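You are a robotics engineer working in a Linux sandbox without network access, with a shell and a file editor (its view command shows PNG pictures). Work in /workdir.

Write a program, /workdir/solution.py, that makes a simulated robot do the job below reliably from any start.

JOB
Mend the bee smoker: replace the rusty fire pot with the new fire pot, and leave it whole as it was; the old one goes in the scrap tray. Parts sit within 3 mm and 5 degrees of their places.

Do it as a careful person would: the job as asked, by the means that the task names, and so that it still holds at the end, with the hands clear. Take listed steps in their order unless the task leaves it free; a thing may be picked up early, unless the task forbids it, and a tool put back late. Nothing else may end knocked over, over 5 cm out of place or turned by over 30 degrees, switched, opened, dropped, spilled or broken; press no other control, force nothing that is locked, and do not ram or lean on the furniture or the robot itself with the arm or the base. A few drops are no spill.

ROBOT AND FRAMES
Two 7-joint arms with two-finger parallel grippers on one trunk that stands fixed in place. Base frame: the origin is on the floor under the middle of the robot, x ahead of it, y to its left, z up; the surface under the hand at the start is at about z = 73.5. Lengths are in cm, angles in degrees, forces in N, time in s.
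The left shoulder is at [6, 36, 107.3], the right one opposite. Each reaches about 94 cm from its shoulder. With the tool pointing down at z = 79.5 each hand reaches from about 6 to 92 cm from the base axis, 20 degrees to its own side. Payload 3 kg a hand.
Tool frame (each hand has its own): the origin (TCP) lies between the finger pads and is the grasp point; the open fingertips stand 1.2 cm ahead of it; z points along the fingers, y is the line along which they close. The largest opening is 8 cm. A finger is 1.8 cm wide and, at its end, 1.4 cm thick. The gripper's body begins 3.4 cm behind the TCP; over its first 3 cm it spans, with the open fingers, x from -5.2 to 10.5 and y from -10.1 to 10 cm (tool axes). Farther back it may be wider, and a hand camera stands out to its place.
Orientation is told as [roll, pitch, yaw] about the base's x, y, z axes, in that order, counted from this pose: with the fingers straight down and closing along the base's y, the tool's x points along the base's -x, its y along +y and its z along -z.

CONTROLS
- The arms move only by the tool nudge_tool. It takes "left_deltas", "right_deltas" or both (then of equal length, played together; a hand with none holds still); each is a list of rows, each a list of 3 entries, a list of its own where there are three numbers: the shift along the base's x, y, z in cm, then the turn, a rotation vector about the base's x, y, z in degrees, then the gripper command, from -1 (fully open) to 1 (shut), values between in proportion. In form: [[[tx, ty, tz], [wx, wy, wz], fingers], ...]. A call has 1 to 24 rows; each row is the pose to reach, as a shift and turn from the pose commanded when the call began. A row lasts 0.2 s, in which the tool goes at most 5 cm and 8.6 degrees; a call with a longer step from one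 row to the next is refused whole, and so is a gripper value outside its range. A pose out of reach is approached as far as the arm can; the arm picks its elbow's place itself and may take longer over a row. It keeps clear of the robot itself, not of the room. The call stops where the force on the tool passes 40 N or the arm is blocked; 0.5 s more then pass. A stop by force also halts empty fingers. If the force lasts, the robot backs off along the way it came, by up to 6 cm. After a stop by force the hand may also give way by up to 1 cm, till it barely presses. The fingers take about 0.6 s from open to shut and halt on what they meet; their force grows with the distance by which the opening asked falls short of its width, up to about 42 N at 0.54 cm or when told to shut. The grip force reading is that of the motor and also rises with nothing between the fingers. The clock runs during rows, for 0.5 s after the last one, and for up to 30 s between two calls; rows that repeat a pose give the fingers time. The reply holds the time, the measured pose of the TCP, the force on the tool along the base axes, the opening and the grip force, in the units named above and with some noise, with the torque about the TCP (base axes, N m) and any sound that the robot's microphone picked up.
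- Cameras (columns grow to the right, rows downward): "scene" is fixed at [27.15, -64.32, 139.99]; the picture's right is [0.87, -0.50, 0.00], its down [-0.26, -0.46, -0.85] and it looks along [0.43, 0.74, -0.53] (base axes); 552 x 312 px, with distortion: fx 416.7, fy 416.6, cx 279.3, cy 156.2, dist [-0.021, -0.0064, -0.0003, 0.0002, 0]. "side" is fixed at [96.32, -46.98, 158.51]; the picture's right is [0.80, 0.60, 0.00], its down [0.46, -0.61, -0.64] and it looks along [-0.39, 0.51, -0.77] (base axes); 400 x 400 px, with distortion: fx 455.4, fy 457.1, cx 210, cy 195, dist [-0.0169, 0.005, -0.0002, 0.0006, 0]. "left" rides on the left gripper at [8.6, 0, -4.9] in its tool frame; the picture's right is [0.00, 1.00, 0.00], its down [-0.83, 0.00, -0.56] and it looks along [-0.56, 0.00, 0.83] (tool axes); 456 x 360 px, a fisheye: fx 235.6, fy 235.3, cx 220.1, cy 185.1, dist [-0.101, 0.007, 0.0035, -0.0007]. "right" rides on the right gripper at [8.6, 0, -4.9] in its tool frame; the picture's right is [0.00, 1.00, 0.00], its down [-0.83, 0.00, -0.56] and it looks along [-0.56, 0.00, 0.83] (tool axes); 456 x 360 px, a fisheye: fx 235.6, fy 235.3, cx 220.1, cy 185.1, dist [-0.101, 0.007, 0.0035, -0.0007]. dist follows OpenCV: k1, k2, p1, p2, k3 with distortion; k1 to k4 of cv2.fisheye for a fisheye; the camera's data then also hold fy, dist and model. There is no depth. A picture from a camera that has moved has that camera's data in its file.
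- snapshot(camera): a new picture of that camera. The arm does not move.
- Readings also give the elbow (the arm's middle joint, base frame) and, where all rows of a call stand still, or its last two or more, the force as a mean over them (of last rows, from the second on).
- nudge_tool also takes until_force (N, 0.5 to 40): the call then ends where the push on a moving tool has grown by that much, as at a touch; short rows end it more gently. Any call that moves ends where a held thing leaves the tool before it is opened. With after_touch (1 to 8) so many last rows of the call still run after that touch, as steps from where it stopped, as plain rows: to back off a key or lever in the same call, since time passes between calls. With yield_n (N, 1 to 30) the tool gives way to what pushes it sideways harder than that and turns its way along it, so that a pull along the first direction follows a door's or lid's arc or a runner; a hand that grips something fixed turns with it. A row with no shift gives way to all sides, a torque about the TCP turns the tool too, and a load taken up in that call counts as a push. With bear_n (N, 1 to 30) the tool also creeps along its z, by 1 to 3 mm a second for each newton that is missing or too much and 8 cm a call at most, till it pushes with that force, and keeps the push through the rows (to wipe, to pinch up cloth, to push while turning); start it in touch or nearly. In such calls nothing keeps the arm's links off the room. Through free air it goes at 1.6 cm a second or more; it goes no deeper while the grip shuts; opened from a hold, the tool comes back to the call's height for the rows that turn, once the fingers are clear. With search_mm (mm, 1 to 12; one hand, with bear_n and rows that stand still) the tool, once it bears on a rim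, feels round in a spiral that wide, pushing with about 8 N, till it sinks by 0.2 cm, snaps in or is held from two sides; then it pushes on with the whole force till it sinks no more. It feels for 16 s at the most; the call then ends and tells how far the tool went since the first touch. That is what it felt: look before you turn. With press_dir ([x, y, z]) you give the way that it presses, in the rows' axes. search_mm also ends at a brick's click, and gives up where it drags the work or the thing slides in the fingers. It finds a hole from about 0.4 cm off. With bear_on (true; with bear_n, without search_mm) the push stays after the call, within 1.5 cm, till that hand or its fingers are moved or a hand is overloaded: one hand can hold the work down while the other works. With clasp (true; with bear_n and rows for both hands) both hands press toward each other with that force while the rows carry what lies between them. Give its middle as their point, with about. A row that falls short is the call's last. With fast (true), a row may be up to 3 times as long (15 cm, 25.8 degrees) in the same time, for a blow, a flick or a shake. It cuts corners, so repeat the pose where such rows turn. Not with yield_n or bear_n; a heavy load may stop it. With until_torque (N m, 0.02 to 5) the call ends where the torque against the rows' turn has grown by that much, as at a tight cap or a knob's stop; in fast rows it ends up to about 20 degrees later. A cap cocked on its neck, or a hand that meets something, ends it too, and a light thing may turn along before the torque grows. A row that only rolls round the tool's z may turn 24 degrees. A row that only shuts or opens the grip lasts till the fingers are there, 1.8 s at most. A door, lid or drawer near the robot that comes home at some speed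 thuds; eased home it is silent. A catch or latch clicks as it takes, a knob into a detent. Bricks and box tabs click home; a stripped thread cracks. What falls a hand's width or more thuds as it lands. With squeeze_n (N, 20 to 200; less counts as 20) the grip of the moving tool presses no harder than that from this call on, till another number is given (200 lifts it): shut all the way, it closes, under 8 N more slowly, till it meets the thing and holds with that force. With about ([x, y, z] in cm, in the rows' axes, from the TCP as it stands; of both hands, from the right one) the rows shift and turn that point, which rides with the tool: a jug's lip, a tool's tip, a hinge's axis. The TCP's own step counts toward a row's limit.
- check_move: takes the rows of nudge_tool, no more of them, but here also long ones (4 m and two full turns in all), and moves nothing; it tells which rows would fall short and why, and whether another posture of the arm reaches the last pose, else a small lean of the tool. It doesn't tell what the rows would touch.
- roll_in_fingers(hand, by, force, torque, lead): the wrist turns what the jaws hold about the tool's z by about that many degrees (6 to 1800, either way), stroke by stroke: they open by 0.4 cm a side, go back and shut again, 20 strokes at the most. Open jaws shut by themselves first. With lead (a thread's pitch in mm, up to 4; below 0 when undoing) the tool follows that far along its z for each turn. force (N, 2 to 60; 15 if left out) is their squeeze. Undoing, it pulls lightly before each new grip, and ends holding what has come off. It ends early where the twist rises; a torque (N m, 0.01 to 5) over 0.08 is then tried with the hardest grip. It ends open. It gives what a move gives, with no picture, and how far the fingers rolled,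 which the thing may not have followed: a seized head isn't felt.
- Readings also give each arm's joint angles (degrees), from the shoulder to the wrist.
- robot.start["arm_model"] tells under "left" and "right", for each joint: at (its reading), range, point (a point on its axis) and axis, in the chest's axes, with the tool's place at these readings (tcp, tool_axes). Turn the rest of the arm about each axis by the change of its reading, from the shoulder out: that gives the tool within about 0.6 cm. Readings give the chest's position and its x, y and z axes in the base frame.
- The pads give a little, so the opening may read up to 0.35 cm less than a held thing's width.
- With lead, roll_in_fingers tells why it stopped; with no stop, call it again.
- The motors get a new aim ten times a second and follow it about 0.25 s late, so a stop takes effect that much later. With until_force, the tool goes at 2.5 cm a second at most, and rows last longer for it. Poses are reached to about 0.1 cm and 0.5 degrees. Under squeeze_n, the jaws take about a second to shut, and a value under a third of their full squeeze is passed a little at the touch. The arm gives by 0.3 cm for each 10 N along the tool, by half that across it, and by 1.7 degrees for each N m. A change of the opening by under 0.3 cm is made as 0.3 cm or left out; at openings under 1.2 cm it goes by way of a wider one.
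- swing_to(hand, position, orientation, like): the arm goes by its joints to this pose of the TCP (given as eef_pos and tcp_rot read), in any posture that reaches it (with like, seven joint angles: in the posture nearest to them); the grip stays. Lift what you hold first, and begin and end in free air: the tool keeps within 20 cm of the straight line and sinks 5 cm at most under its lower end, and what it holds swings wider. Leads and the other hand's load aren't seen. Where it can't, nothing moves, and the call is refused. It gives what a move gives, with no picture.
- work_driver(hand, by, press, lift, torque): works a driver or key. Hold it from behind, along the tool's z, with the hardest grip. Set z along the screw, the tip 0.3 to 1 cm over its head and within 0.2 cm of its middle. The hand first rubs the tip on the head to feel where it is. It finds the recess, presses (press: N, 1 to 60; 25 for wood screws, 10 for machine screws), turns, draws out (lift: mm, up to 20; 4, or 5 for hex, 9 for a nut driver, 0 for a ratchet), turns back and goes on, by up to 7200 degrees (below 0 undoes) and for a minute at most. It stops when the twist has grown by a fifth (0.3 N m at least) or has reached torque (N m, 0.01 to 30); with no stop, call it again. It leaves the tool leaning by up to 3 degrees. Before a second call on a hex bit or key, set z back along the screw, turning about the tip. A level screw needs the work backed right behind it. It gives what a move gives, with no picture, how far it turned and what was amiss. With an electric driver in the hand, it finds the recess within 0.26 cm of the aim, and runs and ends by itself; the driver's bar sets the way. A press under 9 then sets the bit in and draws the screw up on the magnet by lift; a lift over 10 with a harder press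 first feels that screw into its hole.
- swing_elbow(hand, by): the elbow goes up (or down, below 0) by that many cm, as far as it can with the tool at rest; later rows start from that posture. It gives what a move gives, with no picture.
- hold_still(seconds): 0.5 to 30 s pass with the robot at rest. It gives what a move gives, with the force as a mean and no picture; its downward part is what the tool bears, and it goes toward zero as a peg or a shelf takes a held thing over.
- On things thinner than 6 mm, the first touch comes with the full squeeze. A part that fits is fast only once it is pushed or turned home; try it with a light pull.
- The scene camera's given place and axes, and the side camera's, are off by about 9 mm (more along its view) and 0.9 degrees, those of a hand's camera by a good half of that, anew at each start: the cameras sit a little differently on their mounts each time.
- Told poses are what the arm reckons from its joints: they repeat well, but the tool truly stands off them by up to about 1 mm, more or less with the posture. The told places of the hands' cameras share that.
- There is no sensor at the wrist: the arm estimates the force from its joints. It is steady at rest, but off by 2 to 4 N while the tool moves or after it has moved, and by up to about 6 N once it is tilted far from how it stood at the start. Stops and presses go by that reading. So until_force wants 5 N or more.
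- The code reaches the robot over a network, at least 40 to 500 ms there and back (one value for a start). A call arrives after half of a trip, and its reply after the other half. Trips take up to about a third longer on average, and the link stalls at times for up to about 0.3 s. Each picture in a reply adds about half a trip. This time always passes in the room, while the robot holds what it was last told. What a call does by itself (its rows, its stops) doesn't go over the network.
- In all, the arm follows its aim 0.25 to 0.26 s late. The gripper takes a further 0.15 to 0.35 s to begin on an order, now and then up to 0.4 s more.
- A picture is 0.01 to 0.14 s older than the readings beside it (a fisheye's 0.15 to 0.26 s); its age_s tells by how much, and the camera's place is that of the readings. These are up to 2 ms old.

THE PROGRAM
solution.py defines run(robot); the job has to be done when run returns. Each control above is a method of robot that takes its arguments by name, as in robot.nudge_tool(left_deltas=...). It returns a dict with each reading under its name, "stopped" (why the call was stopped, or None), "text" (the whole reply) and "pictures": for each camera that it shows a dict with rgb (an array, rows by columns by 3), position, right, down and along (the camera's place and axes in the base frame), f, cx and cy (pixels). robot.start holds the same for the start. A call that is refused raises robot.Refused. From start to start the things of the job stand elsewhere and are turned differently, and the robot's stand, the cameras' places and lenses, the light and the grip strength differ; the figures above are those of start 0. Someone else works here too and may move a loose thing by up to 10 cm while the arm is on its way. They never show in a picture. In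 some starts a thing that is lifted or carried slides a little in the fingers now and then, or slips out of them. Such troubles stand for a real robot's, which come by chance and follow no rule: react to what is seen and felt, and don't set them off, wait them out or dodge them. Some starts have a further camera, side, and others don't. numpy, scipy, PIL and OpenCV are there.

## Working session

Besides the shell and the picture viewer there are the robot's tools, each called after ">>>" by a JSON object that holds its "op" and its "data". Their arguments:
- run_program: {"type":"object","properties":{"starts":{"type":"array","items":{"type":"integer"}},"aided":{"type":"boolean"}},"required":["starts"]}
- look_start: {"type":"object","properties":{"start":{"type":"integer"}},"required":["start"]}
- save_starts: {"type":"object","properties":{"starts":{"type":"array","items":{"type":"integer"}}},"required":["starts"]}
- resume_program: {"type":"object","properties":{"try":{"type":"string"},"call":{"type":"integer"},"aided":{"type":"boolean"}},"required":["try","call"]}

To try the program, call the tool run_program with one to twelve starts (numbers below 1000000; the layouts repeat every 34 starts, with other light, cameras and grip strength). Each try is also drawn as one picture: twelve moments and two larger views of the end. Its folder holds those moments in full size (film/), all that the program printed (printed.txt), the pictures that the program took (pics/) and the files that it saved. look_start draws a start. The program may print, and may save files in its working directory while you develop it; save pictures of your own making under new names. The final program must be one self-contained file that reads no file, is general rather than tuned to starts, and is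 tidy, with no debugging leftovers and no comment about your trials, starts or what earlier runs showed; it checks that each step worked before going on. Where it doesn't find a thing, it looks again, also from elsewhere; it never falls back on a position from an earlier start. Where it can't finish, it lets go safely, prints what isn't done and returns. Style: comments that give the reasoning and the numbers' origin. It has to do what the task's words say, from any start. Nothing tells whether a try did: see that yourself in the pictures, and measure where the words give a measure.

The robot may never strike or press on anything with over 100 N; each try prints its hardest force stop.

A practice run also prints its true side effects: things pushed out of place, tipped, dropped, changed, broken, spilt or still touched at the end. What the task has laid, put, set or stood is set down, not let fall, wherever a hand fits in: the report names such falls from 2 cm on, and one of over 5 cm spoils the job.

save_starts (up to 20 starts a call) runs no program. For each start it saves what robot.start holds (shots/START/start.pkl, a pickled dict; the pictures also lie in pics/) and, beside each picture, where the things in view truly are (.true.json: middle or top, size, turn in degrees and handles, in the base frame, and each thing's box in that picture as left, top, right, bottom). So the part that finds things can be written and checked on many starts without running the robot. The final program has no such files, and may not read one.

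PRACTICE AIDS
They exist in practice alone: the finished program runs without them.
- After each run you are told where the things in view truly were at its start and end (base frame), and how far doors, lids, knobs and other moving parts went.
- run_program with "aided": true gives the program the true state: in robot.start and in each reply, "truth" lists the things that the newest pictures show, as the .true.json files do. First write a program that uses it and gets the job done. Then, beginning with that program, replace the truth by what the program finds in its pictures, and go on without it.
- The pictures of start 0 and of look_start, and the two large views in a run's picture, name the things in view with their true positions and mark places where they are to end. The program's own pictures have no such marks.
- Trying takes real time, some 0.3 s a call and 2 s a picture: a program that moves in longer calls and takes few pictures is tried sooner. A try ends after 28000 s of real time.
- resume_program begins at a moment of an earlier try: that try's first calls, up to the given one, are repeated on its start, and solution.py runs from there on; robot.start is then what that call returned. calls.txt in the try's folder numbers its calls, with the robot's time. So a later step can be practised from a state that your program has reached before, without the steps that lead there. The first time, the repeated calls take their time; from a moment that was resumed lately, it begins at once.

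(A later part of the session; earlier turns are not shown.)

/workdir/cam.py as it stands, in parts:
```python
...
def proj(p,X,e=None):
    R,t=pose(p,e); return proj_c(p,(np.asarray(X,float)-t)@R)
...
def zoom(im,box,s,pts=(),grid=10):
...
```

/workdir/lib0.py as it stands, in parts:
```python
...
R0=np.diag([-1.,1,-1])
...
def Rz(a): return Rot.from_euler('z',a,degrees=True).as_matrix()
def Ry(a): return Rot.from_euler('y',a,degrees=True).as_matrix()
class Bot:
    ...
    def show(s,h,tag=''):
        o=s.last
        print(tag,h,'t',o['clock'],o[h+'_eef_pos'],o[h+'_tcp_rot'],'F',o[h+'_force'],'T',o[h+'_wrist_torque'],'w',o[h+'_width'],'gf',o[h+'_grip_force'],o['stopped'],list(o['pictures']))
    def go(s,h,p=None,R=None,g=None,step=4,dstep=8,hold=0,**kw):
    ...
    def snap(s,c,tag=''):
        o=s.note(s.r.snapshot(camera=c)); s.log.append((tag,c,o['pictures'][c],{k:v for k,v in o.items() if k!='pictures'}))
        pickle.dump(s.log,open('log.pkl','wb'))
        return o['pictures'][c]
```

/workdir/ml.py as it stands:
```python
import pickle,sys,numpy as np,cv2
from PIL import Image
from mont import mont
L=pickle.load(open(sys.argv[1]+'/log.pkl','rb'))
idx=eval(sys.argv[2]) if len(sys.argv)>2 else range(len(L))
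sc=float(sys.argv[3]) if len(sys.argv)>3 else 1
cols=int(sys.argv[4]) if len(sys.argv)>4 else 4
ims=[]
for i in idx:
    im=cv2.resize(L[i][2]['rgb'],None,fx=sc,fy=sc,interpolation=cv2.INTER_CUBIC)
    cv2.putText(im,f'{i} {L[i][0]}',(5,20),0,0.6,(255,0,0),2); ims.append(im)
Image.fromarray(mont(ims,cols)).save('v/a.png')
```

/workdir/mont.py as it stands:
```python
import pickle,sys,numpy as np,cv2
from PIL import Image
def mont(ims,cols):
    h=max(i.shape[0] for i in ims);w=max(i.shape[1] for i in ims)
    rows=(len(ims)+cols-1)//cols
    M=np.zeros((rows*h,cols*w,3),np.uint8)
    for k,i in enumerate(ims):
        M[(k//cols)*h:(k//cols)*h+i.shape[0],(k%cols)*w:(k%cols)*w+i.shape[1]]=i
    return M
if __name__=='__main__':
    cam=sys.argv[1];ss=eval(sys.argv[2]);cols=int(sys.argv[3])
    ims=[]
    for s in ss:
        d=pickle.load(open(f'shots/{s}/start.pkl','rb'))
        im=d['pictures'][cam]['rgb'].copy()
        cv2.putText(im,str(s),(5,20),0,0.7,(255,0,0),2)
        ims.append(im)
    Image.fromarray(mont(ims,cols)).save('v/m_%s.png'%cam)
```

View /workdir/v/a.png

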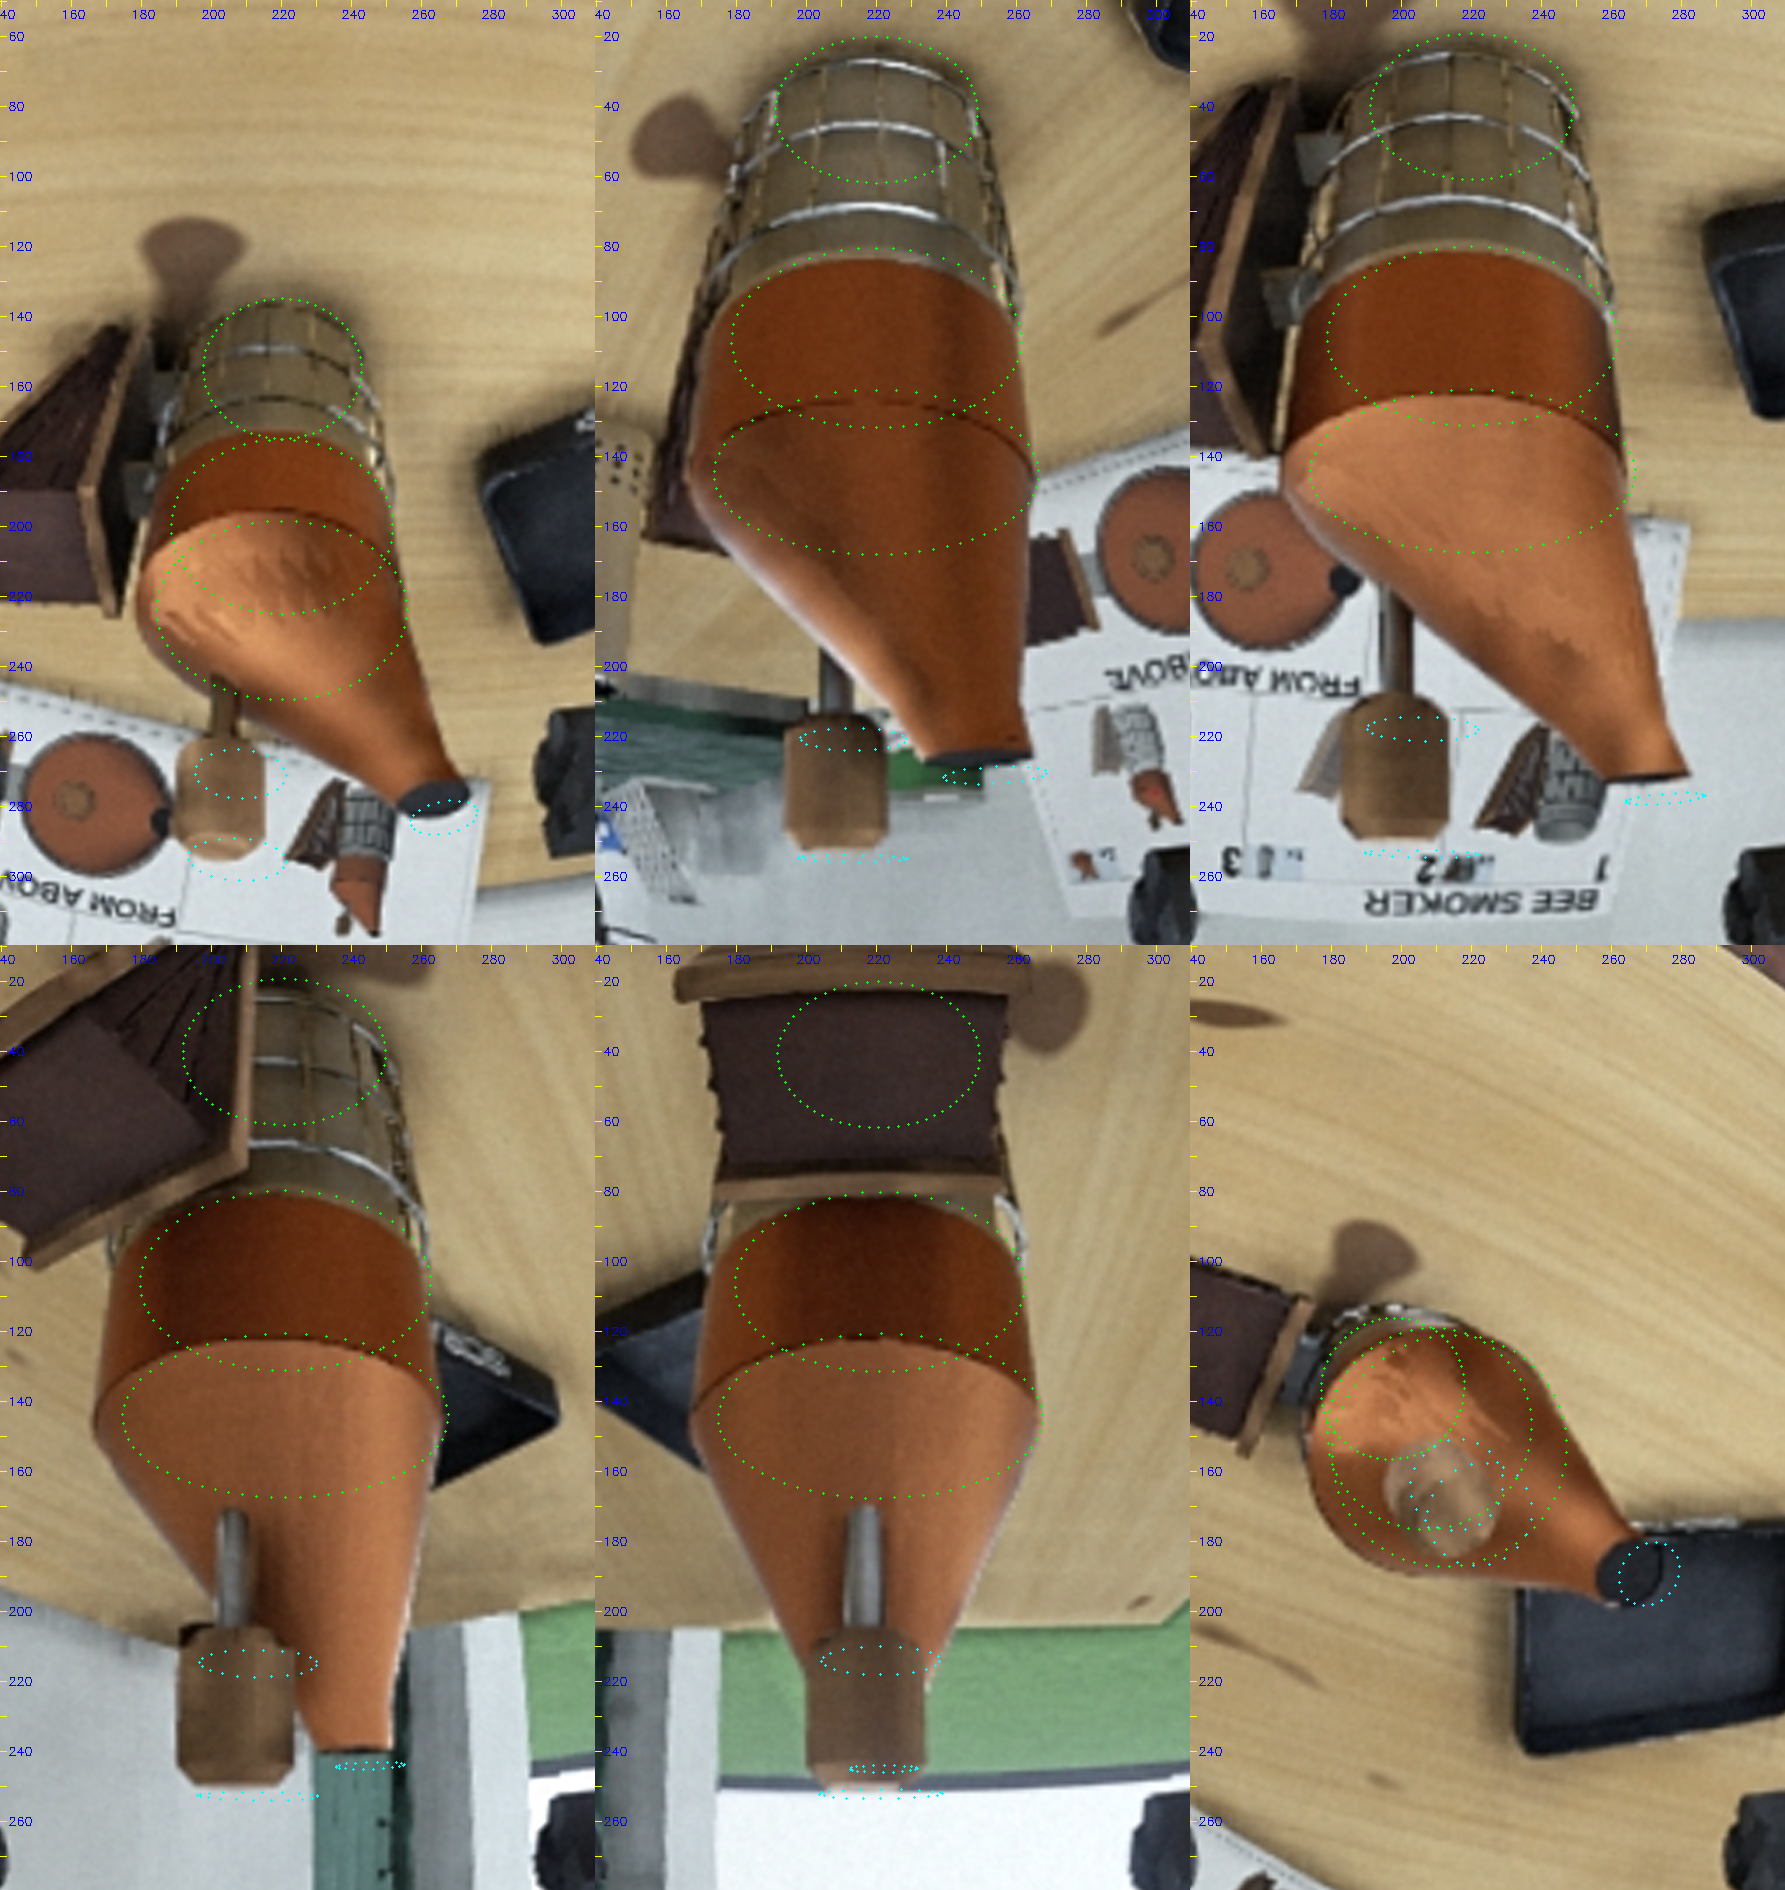

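```bash
cd /workdir; cat > e2.py <<'E'
def run(robot):
    b=Bot(robot)
    T=b.truth
    sm=T['bee smoker']; yaw=sm['yaw']; ex=Rz(yaw)[:,0]
    c=np.array(sm['centre'])-3.75*ex; c[2]=0
    h='right'
    b.go('left',[45,40,115])
    k=c+1.2*ex
    R=Rz(60)@R0
    b.go(h,k+[0,0,108],R,g=-0.1); b.snap(h,'above')
    b.go(h,k+[0,0,95.8]); b.snap(h,'at knob')
    b.go(h,g=1,hold=5); b.snap(h,'shut'); print(b.last['text'])
    for dz in (0.3,0.6,1,1.5,2,3,5):
        b.go(h,k+[0,0,95.8+dz],hold=2)
    b.snap(h,'lifted'); b.snap('scene'); b.snap('side')
    print(b.truth)
    b.go(h,k+[0,0,102])
    b.go(h,k+[-16,0,102]); b.snap(h,'aside')
    b.go(h,k+[-16,0,85.5]); 
    b.go(h,k+[-16,0,83.5],step=.3,until_force=5); print(b.last['text'])
    b.snap(h,'down')
    b.go(h,g=-0.1,hold=4)
    b.go(h,k+[-16,0,100]); b.go(h,R=R0,g=-1)
    b.go(h,c+[0,0,100]); b.snap(h,'above')
    print(b.truth)
    b.go(h,c+[0,0,93]); b.snap(h,'above')
    b.go(h,c+[-4,0,93],Ry(-25)@R0); b.snap(h,'tilt')
    b.go(h,c+[0,0,93],R0)
    b.go(h,c+[0,0,88],R0); b.snap(h,'at pot'); b.snap('scene'); b.snap('side')
    print(b.truth)
E
cat lib0.py e2.py > solution.py
```

```text
(no output)
```

>>> {"op": "run_program", "data": {"starts": [19], "aided": true}}

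```text
start 19: the program ran to its end; ended at 35 s after 37 calls; force stops 2, the hardest at 43 N; side effects: none; picture: runs/004_start19/film.png
truly, at the start (base frame, cm): bee smoker middle [69.6, -11.0, 79.9], turned -89.0 degrees; new fire pot middle [66.7, -32.9, 80.7], turned -101.0 degrees; smoker nozzle middle [69.5, -7.0, 91.0], turned -89.0 degrees; porch scrap top [75.4, 13.1, 73.9], turned -64.0 degrees; scrap tray middle [75.4, 13.1, 75.0], turned -64.0 degrees
truly, at the end (base frame, cm): bee smoker middle [54.0, -10.7, 79.9], turned -90.0 degrees; new fire pot middle [66.7, -32.9, 80.7], turned -101.0 degrees; smoker nozzle middle [54.0, -6.7, 91.0], turned -90.0 degrees; porch scrap top [75.4, 13.1, 73.9], turned -64.0 degrees; scrap tray middle [75.4, 13.1, 75.0], turned -64.0 degrees; smoker leaflet middle [104.5, -14.8, 86.8], turned -109.0 degrees
gf 0.1 None []
go right t 30.4 [69.47, -7.22, 100.01] [0.0, 0.1, 0.1] F [0.9, -0.8, 0.5] T [0.01, -0.06, 0.02] w 7.99 gf 0.0 None []
{'bee smoker': {'name': 'bee smoker', 'centre': [54.0, -10.7, 79.9], 'size': [15.3, 7.8, 12.8], 'yaw': -89.0, 'tilt': 0, 'foot_top_z': [73.5, 86.3]}, 'new fire pot': {'name': 'new fire pot', 'centre': [66.7, -32.9, 80.7], 'size': [5.9, 5.9, 14.5], 'yaw': -101.0, 'tilt': 0, 'foot_top_z': [73.5, 88.0]}, 'smoker nozzle': {'name': 'smoker nozzle', 'centre': [53.9, -6.7, 91.0], 'size': [9.2, 8.0, 12.0], 'yaw': -89.0, 'tilt': 0, 'foot_top_z': [85.0, 97.0]}, 'porch scrap': {'name': 'porch scrap', 'top': [75.4, 13.1, 73.9], 'size': [18.2, 12.2], 'yaw': -64.0}, 'scrap tray': {'name': 'scrap tray', 'centre': [75.4, 13.1, 75.0], 'size': [19.0, 13.0, 3.0], 'yaw': -64.0, 'tilt': 0, 'foot_top_z': [73.5, 76.5]}, 'smoker leaflet': {'name': 'smoker leaflet',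 'centre': [104.5, -14.8, 86.8], 'size': [42.0, 19.3, 26.5], 'yaw': -109.0, 'tilt': 0, 'foot_top_z': [73.5, 100.0]}}
go right t 31.5 [69.43, -7.24, 93.06] [0.0, -0.1, 0.0] F [-0.8, -1.2, 1.3] T [0.1, -0.19, 0.01] w 7.99 gf 0.0 None []
go right t 32.9 [67.0, -7.29, 93.14] [0.1, -14.9, 0.0] F [-0.1, -1.0, 2.8] T [0.13, 0.14, 0.09] w 7.99 gf 0.0 stopped in row 4 (right hand): the force on the tool passed its limit at 40 N (the readings are from after the stop); the commanded pose is now the measured one []
go right t 34.1 [69.55, -7.24, 92.91] [-0.1, -0.4, 0.1] F [-0.8, 0.0, 0.0] T [0.02, -0.25, 0.08] w 7.99 gf 0.0 None []
go right t 35.1 [69.62, -7.25, 88.01] [-0.1, -0.6, 0.1] F [-0.3, -1.4, 0.8] T [0.19, -0.18, 0.15] w 7.99 gf 0.0 None []
{'bee smoker': {'name': 'bee smoker', 'centre': [54.0, -10.7, 79.9], 'size': [15.3, 7.8, 12.8], 'yaw': -90.0, 'tilt': 0, 'foot_top_z': [73.5, 86.3]}, 'new fire pot': {'name': 'new fire pot', 'centre': [66.7, -32.9, 80.7], 'size': [5.9, 5.9, 14.5], 'yaw': -101.0, 'tilt': 0, 'foot_top_z': [73.5, 88.0]}, 'smoker nozzle': {'name': 'smoker nozzle', 'centre': [54.0, -6.7, 91.0], 'size': [9.2, 8.0, 12.0], 'yaw': -90.0, 'tilt': 0, 'foot_top_z': [85.0, 97.0]}, 'porch scrap': {'name': 'porch scrap', 'top': [75.4, 13.1, 73.9], 'size': [18.2, 12.2], 'yaw': -64.0}, 'scrap tray': {'name': 'scrap tray', 'centre': [75.4, 13.1, 75.0], 'size': [19.0, 13.0, 3.0], 'yaw': -64.0, 'tilt': 0, 'foot_top_z': [73.5, 76.5]}, 'smoker leaflet': {'name': 'smoker leaflet', 'centre': [104.5, -14.8, 86.8], 'size': [42.0, 19.3, 26.5], 'yaw': -109.0, 'tilt': 0, 'foot_top_z': [73.5, 100.0]}}
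```

```bash
cd /workdir; grep -v "^{" runs/004_start19/printed.txt | cut -c1-250 | grep -v "^left\|^chest"; grep "^{" runs/004_start19/printed.txt | head -1; python3 ml.py runs/004_start19 "range(12)" 1 4
```

```text
go left t 2.7 [45.06, 39.96, 114.96] [-0.1, -0.1, 0.2] F [-0.5, -1.1, 0.2] T [0.08, 0.03, -0.24] w 7.99 gf 0.0 None []
go right t 4.9 [69.53, -8.42, 107.97] [0.0, 0.1, 60.0] F [0.3, -1.6, 0.2] T [0.25, -0.1, -0.04] w 4.39 gf 0.1 None []
go right t 6.4 [69.61, -8.44, 95.78] [-0.1, 0.1, 60.0] F [-0.4, -2.0, -0.5] T [0.23, -0.13, -0.08] w 4.39 gf 0.1 None []
go right t 8.6 [69.63, -8.47, 95.76] [0.0, 0.1, 60.0] F [0.5, -2.2, -0.6] T [0.26, -0.09, -0.02] w 2.3 gf 41.1 None []
taken
go right t 9.9 [69.59, -8.49, 95.92] [0.1, 0.0, 60.0] F [0.5, -2.3, -5.6] T [0.4, -0.03, -0.06] w 2.3 gf 40.7 None []
go right t 11.1 [69.62, -8.47, 96.25] [0.0, -0.1, 60.0] F [0.0, -2.0, -5.4] T [0.37, -0.03, -0.07] w 2.3 gf 40.8 None []
go right t 12.3 [69.6, -8.46, 96.78] [0.1, 0.0, 60.0] F [-0.4, -1.5, -4.8] T [0.43, -0.23, -0.06] w 2.3 gf 40.5 None []
go right t 13.4 [69.62, -8.48, 97.27] [0.1, 0.0, 60.0] F [0.1, -1.5, -5.4] T [0.27, -0.09, -0.04] w 2.3 gf 40.9 None []
go right t 14.6 [69.61, -8.48, 97.76] [0.1, 0.0, 60.0] F [0.2, -1.2, -5.5] T [0.21, -0.01, -0.04] w 2.3 gf 40.7 None []
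go right t 15.8 [69.55, -8.42, 98.76] [0.1, 0.0, 60.0] F [1.2, -1.2, -5.3] T [0.28, 0.03, -0.18] w 2.3 gf 40.3 None []
go right t 16.9 [69.57, -8.42, 100.75] [0.1, 0.0, 60.0] F [1.6, -1.9, -5.8] T [0.35, 0.12, -0.03] w 2.3 gf 41.2 None []
go right t 18.1 [69.55, -8.51, 102.01] [0.0, 0.0, 60.0] F [-0.2, -0.1, -5.3] T [0.26, -0.09, -0.04] w 2.3 gf 40.7 None []
go right t 20.2 [53.67, -8.44, 101.93] [0.1, 0.0, 60.0] F [-0.1, -1.2, -4.3] T [0.28, -0.08, 0.02] w 2.3 gf 40.9 None []
go right t 21.6 [54.04, -8.25, 95.37] [-0.3, -0.5, 60.1] F [0.6, -1.1, -3.1] T [0.27, -0.06, -0.03] w 2.3 gf 41.0 stopped in row 4 (right hand): the force on the tool passed its limit at 43 N (the readings are from after the stop); the commanded pose
go right t 22.8 [54.05, -8.22, 95.35] [-0.3, -0.6, 60.1] F [-0.3, -1.2, -2.2] T [0.21, -0.08, 0.04] w 2.3 gf 40.5 stopped in row 3 (right hand): the force on the tool changed by as much as was asked; the commanded pose now lies on the row's line, as 
clock: 22.8
right_eef_pos: [54.05, -8.22, 95.35]
right_tcp_rot: [-0.3, -0.6, 60.1]
right_force: [-0.3, -1.2, -2.2]
right_wrist_torque: [0.21, -0.08, 0.04]
right_width: 2.3
right_grip_force: 40.5
right_joint angles: [15.3, 9.9, 14.9, 125.2, -3.6, 44.7, -27.5]
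right_elbow: [18.2, -30.4, 137.09]
right joints allow a turn about the tool's z of: [150.0, -210.0]
stops so far: 1, the hardest at 43 N
stopped in row 3 (right hand): the force on the tool changed by as much as was asked; the commanded pose now lies on the row's line, as far along as the tool got
go right t 25.6 [53.9, -8.26, 95.33] [-0.3, -0.6, 60.1] F [-0.3, -0.9, 0.6] T [0.15, -0.07, 0.04] w 4.39 gf 0.1 None []
go right t 26.6 [53.42, -8.45, 100.01] [-0.3, -0.6, 60.1] F [-0.4, -1.1, -0.4] T [0.2, -0.1, -0.03] w 4.39 gf 0.0 None []
go right t 28.8 [53.49, -8.53, 99.95] [0.0, 0.0, -0.2] F [1.4, -0.5, -1.1] T [0.05, 0.04, 0.09] w 7.99 gf 0.1 None []
go right t 30.4 [69.47, -7.22, 100.01] [0.0, 0.1, 0.1] F [0.9, -0.8, 0.5] T [0.01, -0.06, 0.02] w 7.99 gf 0.0 None []
go right t 31.5 [69.43, -7.24, 93.06] [0.0, -0.1, 0.0] F [-0.8, -1.2, 1.3] T [0.1, -0.19, 0.01] w 7.99 gf 0.0 None []
go right t 32.9 [67.0, -7.29, 93.14] [0.1, -14.9, 0.0] F [-0.1, -1.0, 2.8] T [0.13, 0.14, 0.09] w 7.99 gf 0.0 stopped in row 4 (right hand): the force on the tool passed its limit at 40 N (the readings are from after the stop); the commanded pose is 
go right t 34.1 [69.55, -7.24, 92.91] [-0.1, -0.4, 0.1] F [-0.8, 0.0, 0.0] T [0.02, -0.25, 0.08] w 7.99 gf 0.0 None []
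go right t 35.1 [69.62, -7.25, 88.01] [-0.1, -0.6, 0.1] F [-0.3, -1.4, 0.8] T [0.19, -0.18, 0.15] w 7.99 gf 0.0 None []
{'bee smoker': {'name': 'bee smoker', 'centre': [69.5, -10.8, 84.8], 'size': [15.3, 7.8, 12.8], 'yaw': -89.0, 'tilt': 1, 'foot_top_z': [78.3, 91.3]}, 'new fire pot': {'name': 'new fire pot', 'centre': [66.7, -32.9, 80.7], 'size': [5.9, 5.9, 14.5], 'yaw': -101.0, 'tilt': 0, 'foot_top_z': [73.5, 88.0]}, 'smoker nozzle': {'name': 'smoker nozzle', 'centre': [69.5, -6.9, 96.0], 'size': [9.2, 8.0, 12.0], 'yaw': -89.0, 'tilt': 1, 'foot_top_z': [89.9, 102.0]}, 'porch scrap': {'name': 'porch scrap', 'top': [75.4, 13.1, 73.9], 'size': [18.2, 12.2], 'yaw': -64.0}, 'scrap tray': {'name': 'scrap tray', 'centre': [75.4, 13.1, 75.0], 'size': [19.0, 13.0, 3.0], 'yaw': -64.0, 'tilt': 0, 'foot_top_z': [73.5, 76.5]}, 'smoker leaflet': {'name': 'smoker leaflet', 'centre': [104.5, -14.8, 86.8], 'size': [42.0, 19.3, 26.5], 'yaw': -109.0, 'tilt': 0, 'foot_top_z': [73.5, 100.0]}}
```

View /workdir/v/a.png

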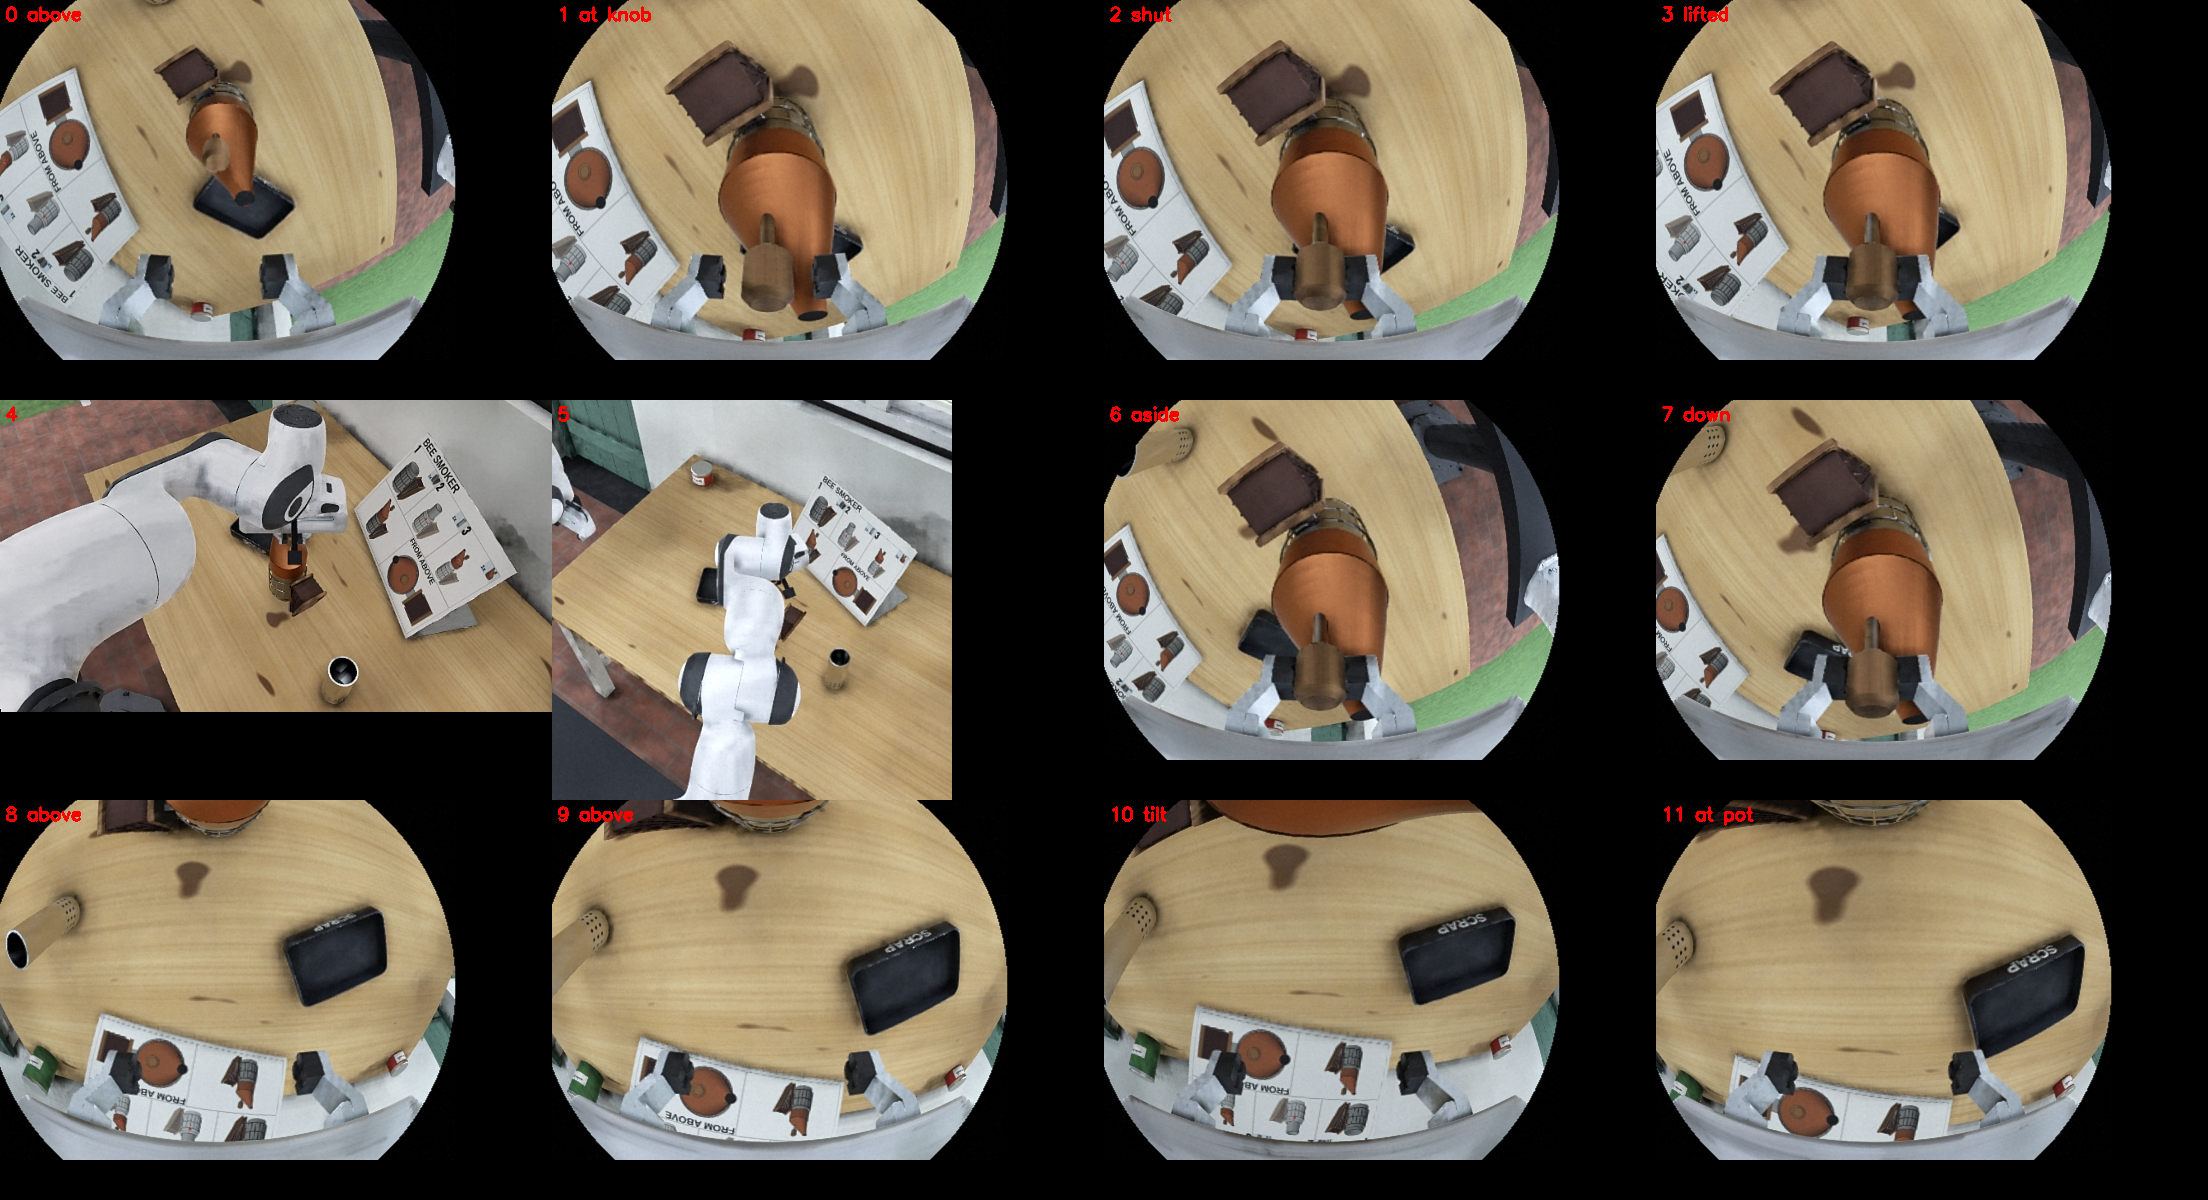

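```bash
cd /workdir; cat > t.py <<'E'
from cam import *
L=pickle.load(open('runs/003_start19/log.pkl','rb'))
L2=pickle.load(open('runs/004_start19/log.pkl','rb'))
ims=[zoom(L[1][2]['rgb'],(110,120,260,240),6),zoom(L[3][2]['rgb'],(80,10,230,160),6),zoom(L[4][2]['rgb'],(90,0,240,120),6),zoom(L2[1][2]['rgb'],(100,30,250,160),6)]
Image.fromarray(mont(ims,2)).save('v/a.png')
E
python3 t.py
```

```text
(no output)
```

View /workdir/v/a.png

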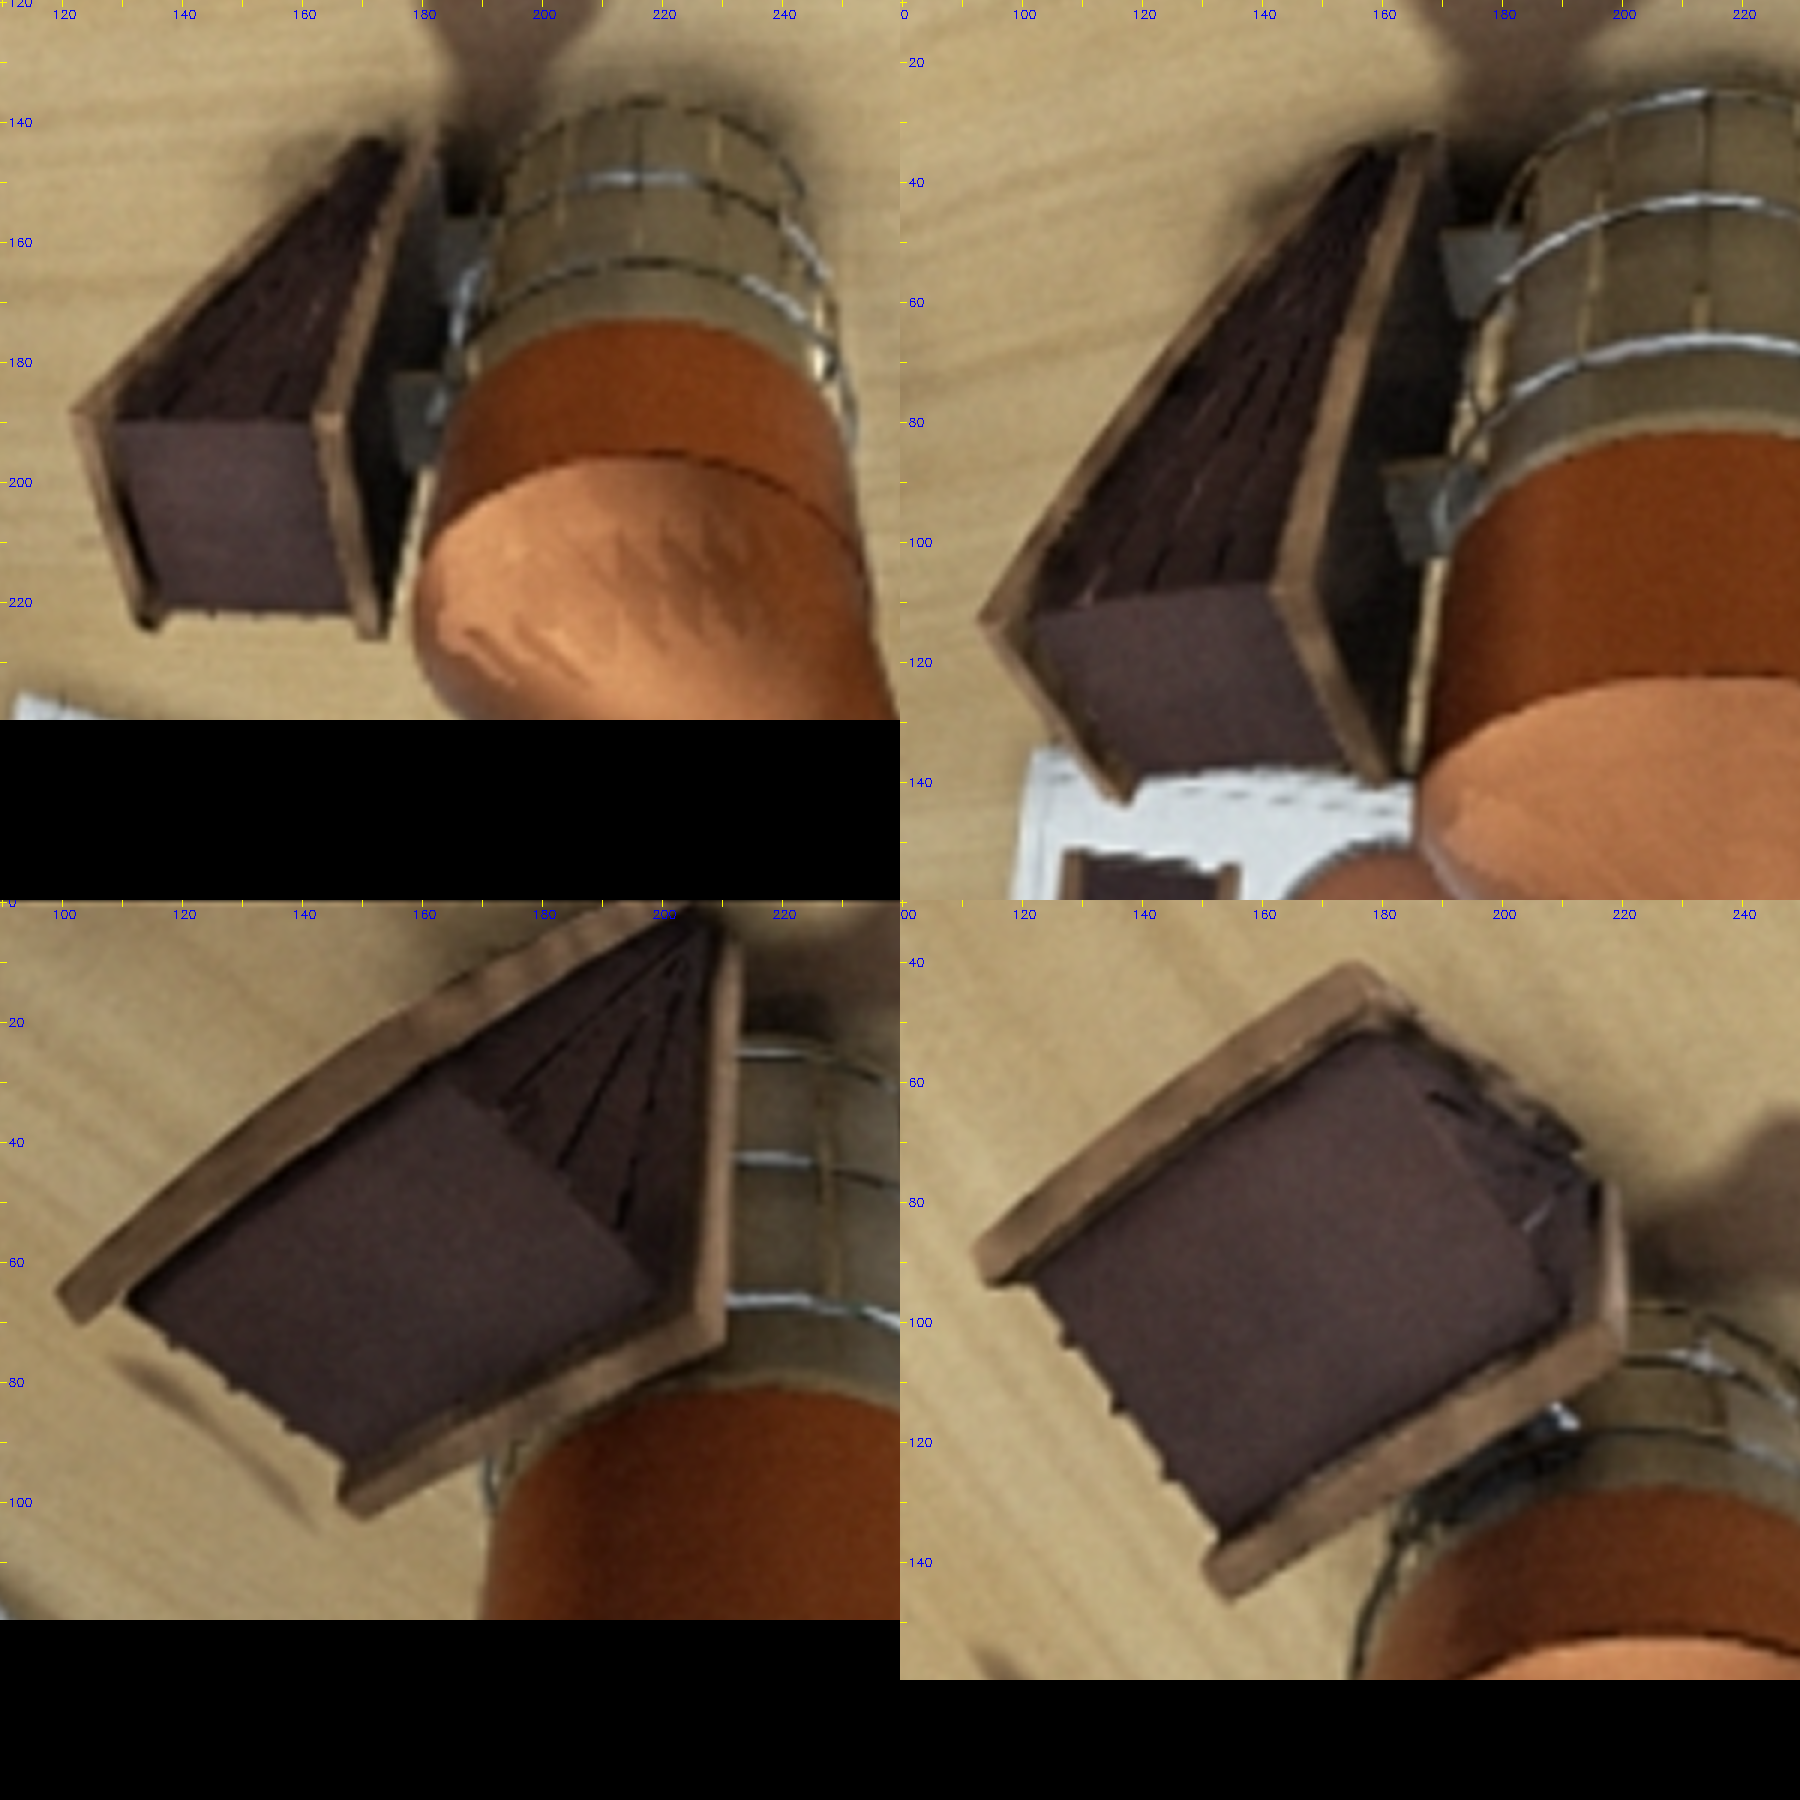

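```bash
cd /workdir; cat > t.py <<'E'
from cam import *
from scipy.optimize import least_squares
L=pickle.load(open('runs/003_start19/log.pkl','rb'))
L2=pickle.load(open('runs/004_start19/log.pkl','rb'))
obs=[(L[1][2],dict(on=(121.6,187.9),of=(132.6,224.3),inn=(166.8,188.8),inf=(174.2,225.9),ib=(182.4,140.4),k=(203,291),s=(263.5,277.5))),
(L[3][2],dict(on=(92.6,112.9),of=(115.9,143.2),inn=(148.2,107.9),ib=(169.6,32),k=(198.5,248.5),s=(269.5,231.5))),
(L[4][2],dict(of=(99.1,64.9),inn=(210.4,73.2),inf=(149.2,102.9),k=(206.5,249.5),s=(239.5,239.5))),
(L[2][2],dict(k=(208.5,251.5),s=(248.5,225.5))),
(L[6][2],dict(k=(214,173),s=(265.5,189.5))),
(L2[1][2],dict(on=(175.7,39.9),of=(111.6,87.6),inn=(220.4,105.4),inf=(154.9,146.6)))]
names=['on','of','inn','inf','ib','k','s']
yaw=np.radians(-89); ex=np.array([np.cos(yaw),np.sin(yaw),0]); ey=np.array([-ex[1],ex[0],0]); B=np.array([ex,ey,[0,0,1]])
c=np.array([69.6,-11,73.5])-3.75*ex
x0=np.r_[np.zeros(6),np.ravel([[11,-3,11],[11,3,11],[5,-3,11],[5,3,11],[5,-3,0],[1,0,23],[-4,0,22]])]
def f(x):
    P=dict(zip(names,x[6:].reshape(-1,3)@B+c)); r=[x[:3]/.5*.5,x[3:6]/.5*.5]
    for p,o in obs:
        for n,uv in o.items(): r.append(proj(p,P[n],x[:6])-uv)
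    return np.concatenate(r)
s=least_squares(f,x0); np.set_printoptions(precision=2,suppress=True)
print(s.x[:6]); print(dict(zip(names,s.x[6:].reshape(-1,3)))); print(s.fun)
E
python3 t.py
```

```text
[ 0.37  0.05 -1.05  0.06 -0.1   0.68]
{'on': array([11.09, -3.01, 12.48]), 'of': array([11.2 ,  2.83, 12.4 ]), 'inn': array([ 5.4 , -2.93, 12.84]), 'inf': array([ 5.46,  2.81, 12.71]), 'ib': array([ 5.17, -3.5 ,  1.04]), 'k': array([ 1.26,  0.06, 23.54]), 's': array([-3.94,  0.11, 22.38])}
[ 0.37  0.05 -1.05  0.06 -0.1   0.68 -0.04 -0.29  0.52 -0.5  -0.08  0.02
  0.14  0.2   0.2   0.08 -0.98 -0.37 -0.69  0.15  0.21  0.21 -1.05  0.1
 -0.38 -0.25 -0.16 -0.06  0.55  1.37  0.37  1.02  0.17 -0.14 -0.01 -0.02
  1.09 -0.08 -0.18 -0.96  0.81  0.06  0.5  -0.1   0.24 -0.77  0.45 -0.36
 -0.57  0.01 -0.04 -0.08 -0.25  0.6   0.    0.41 -0.98 -0.2 ]
```

```bash
cd /workdir; cat > e3.py <<'E'
def run(robot):
    b=Bot(robot)
    T=b.truth
    sm=T['bee smoker']; yaw=sm['yaw']; ex=Rz(yaw)[:,0]
    c=np.array(sm['centre'])-3.75*ex; c[2]=0
    k=c+1.2*ex
    # leaflet
    b.go('right',[80,-12,104],Rz(-19)@Ry(-20)@R0); b.snap('right','leaflet')
    R=Rz(yaw+180)@Ry(-45)@R0
    hp=c+8.5*ex+[0,0,84]
    b.go('right',hp-R[:,2]*6+[0,0,14],R)
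    b.go('right',hp-R[:,2]*6,R); b.snap('right','pre')
    b.go('right',hp,R,step=1,until_force=8); b.snap('right','at')
    b.go('right',g=1,hold=5); b.snap('right','shut')
    h='left'
    R=Rz(yaw)@R0
    b.go(h,k+[0,0,104],R,g=-0.1); b.snap(h,'above')
    b.go(h,k+[0,0,95.6]); b.snap(h,'at knob')
    b.go(h,g=1,hold=5); b.snap(h,'shut'); print(b.last['text'])
    b.snap('scene'); b.snap('side')
    for dz in (0.2,.4,0.6,.8,1,1.2,1.4,1.7,2,2.5,3,4,6):
        o=b.go(h,k+[0,0,95.6+dz],hold=2); b.show('right'); print(o['text'].split('chest axes')[-1][-200:])
    b.snap(h,'lifted'); b.snap('right'); b.snap('scene'); b.snap('side')
    print(b.truth)
E
cat lib0.py e3.py > solution.py
```

```text
(no output)
```

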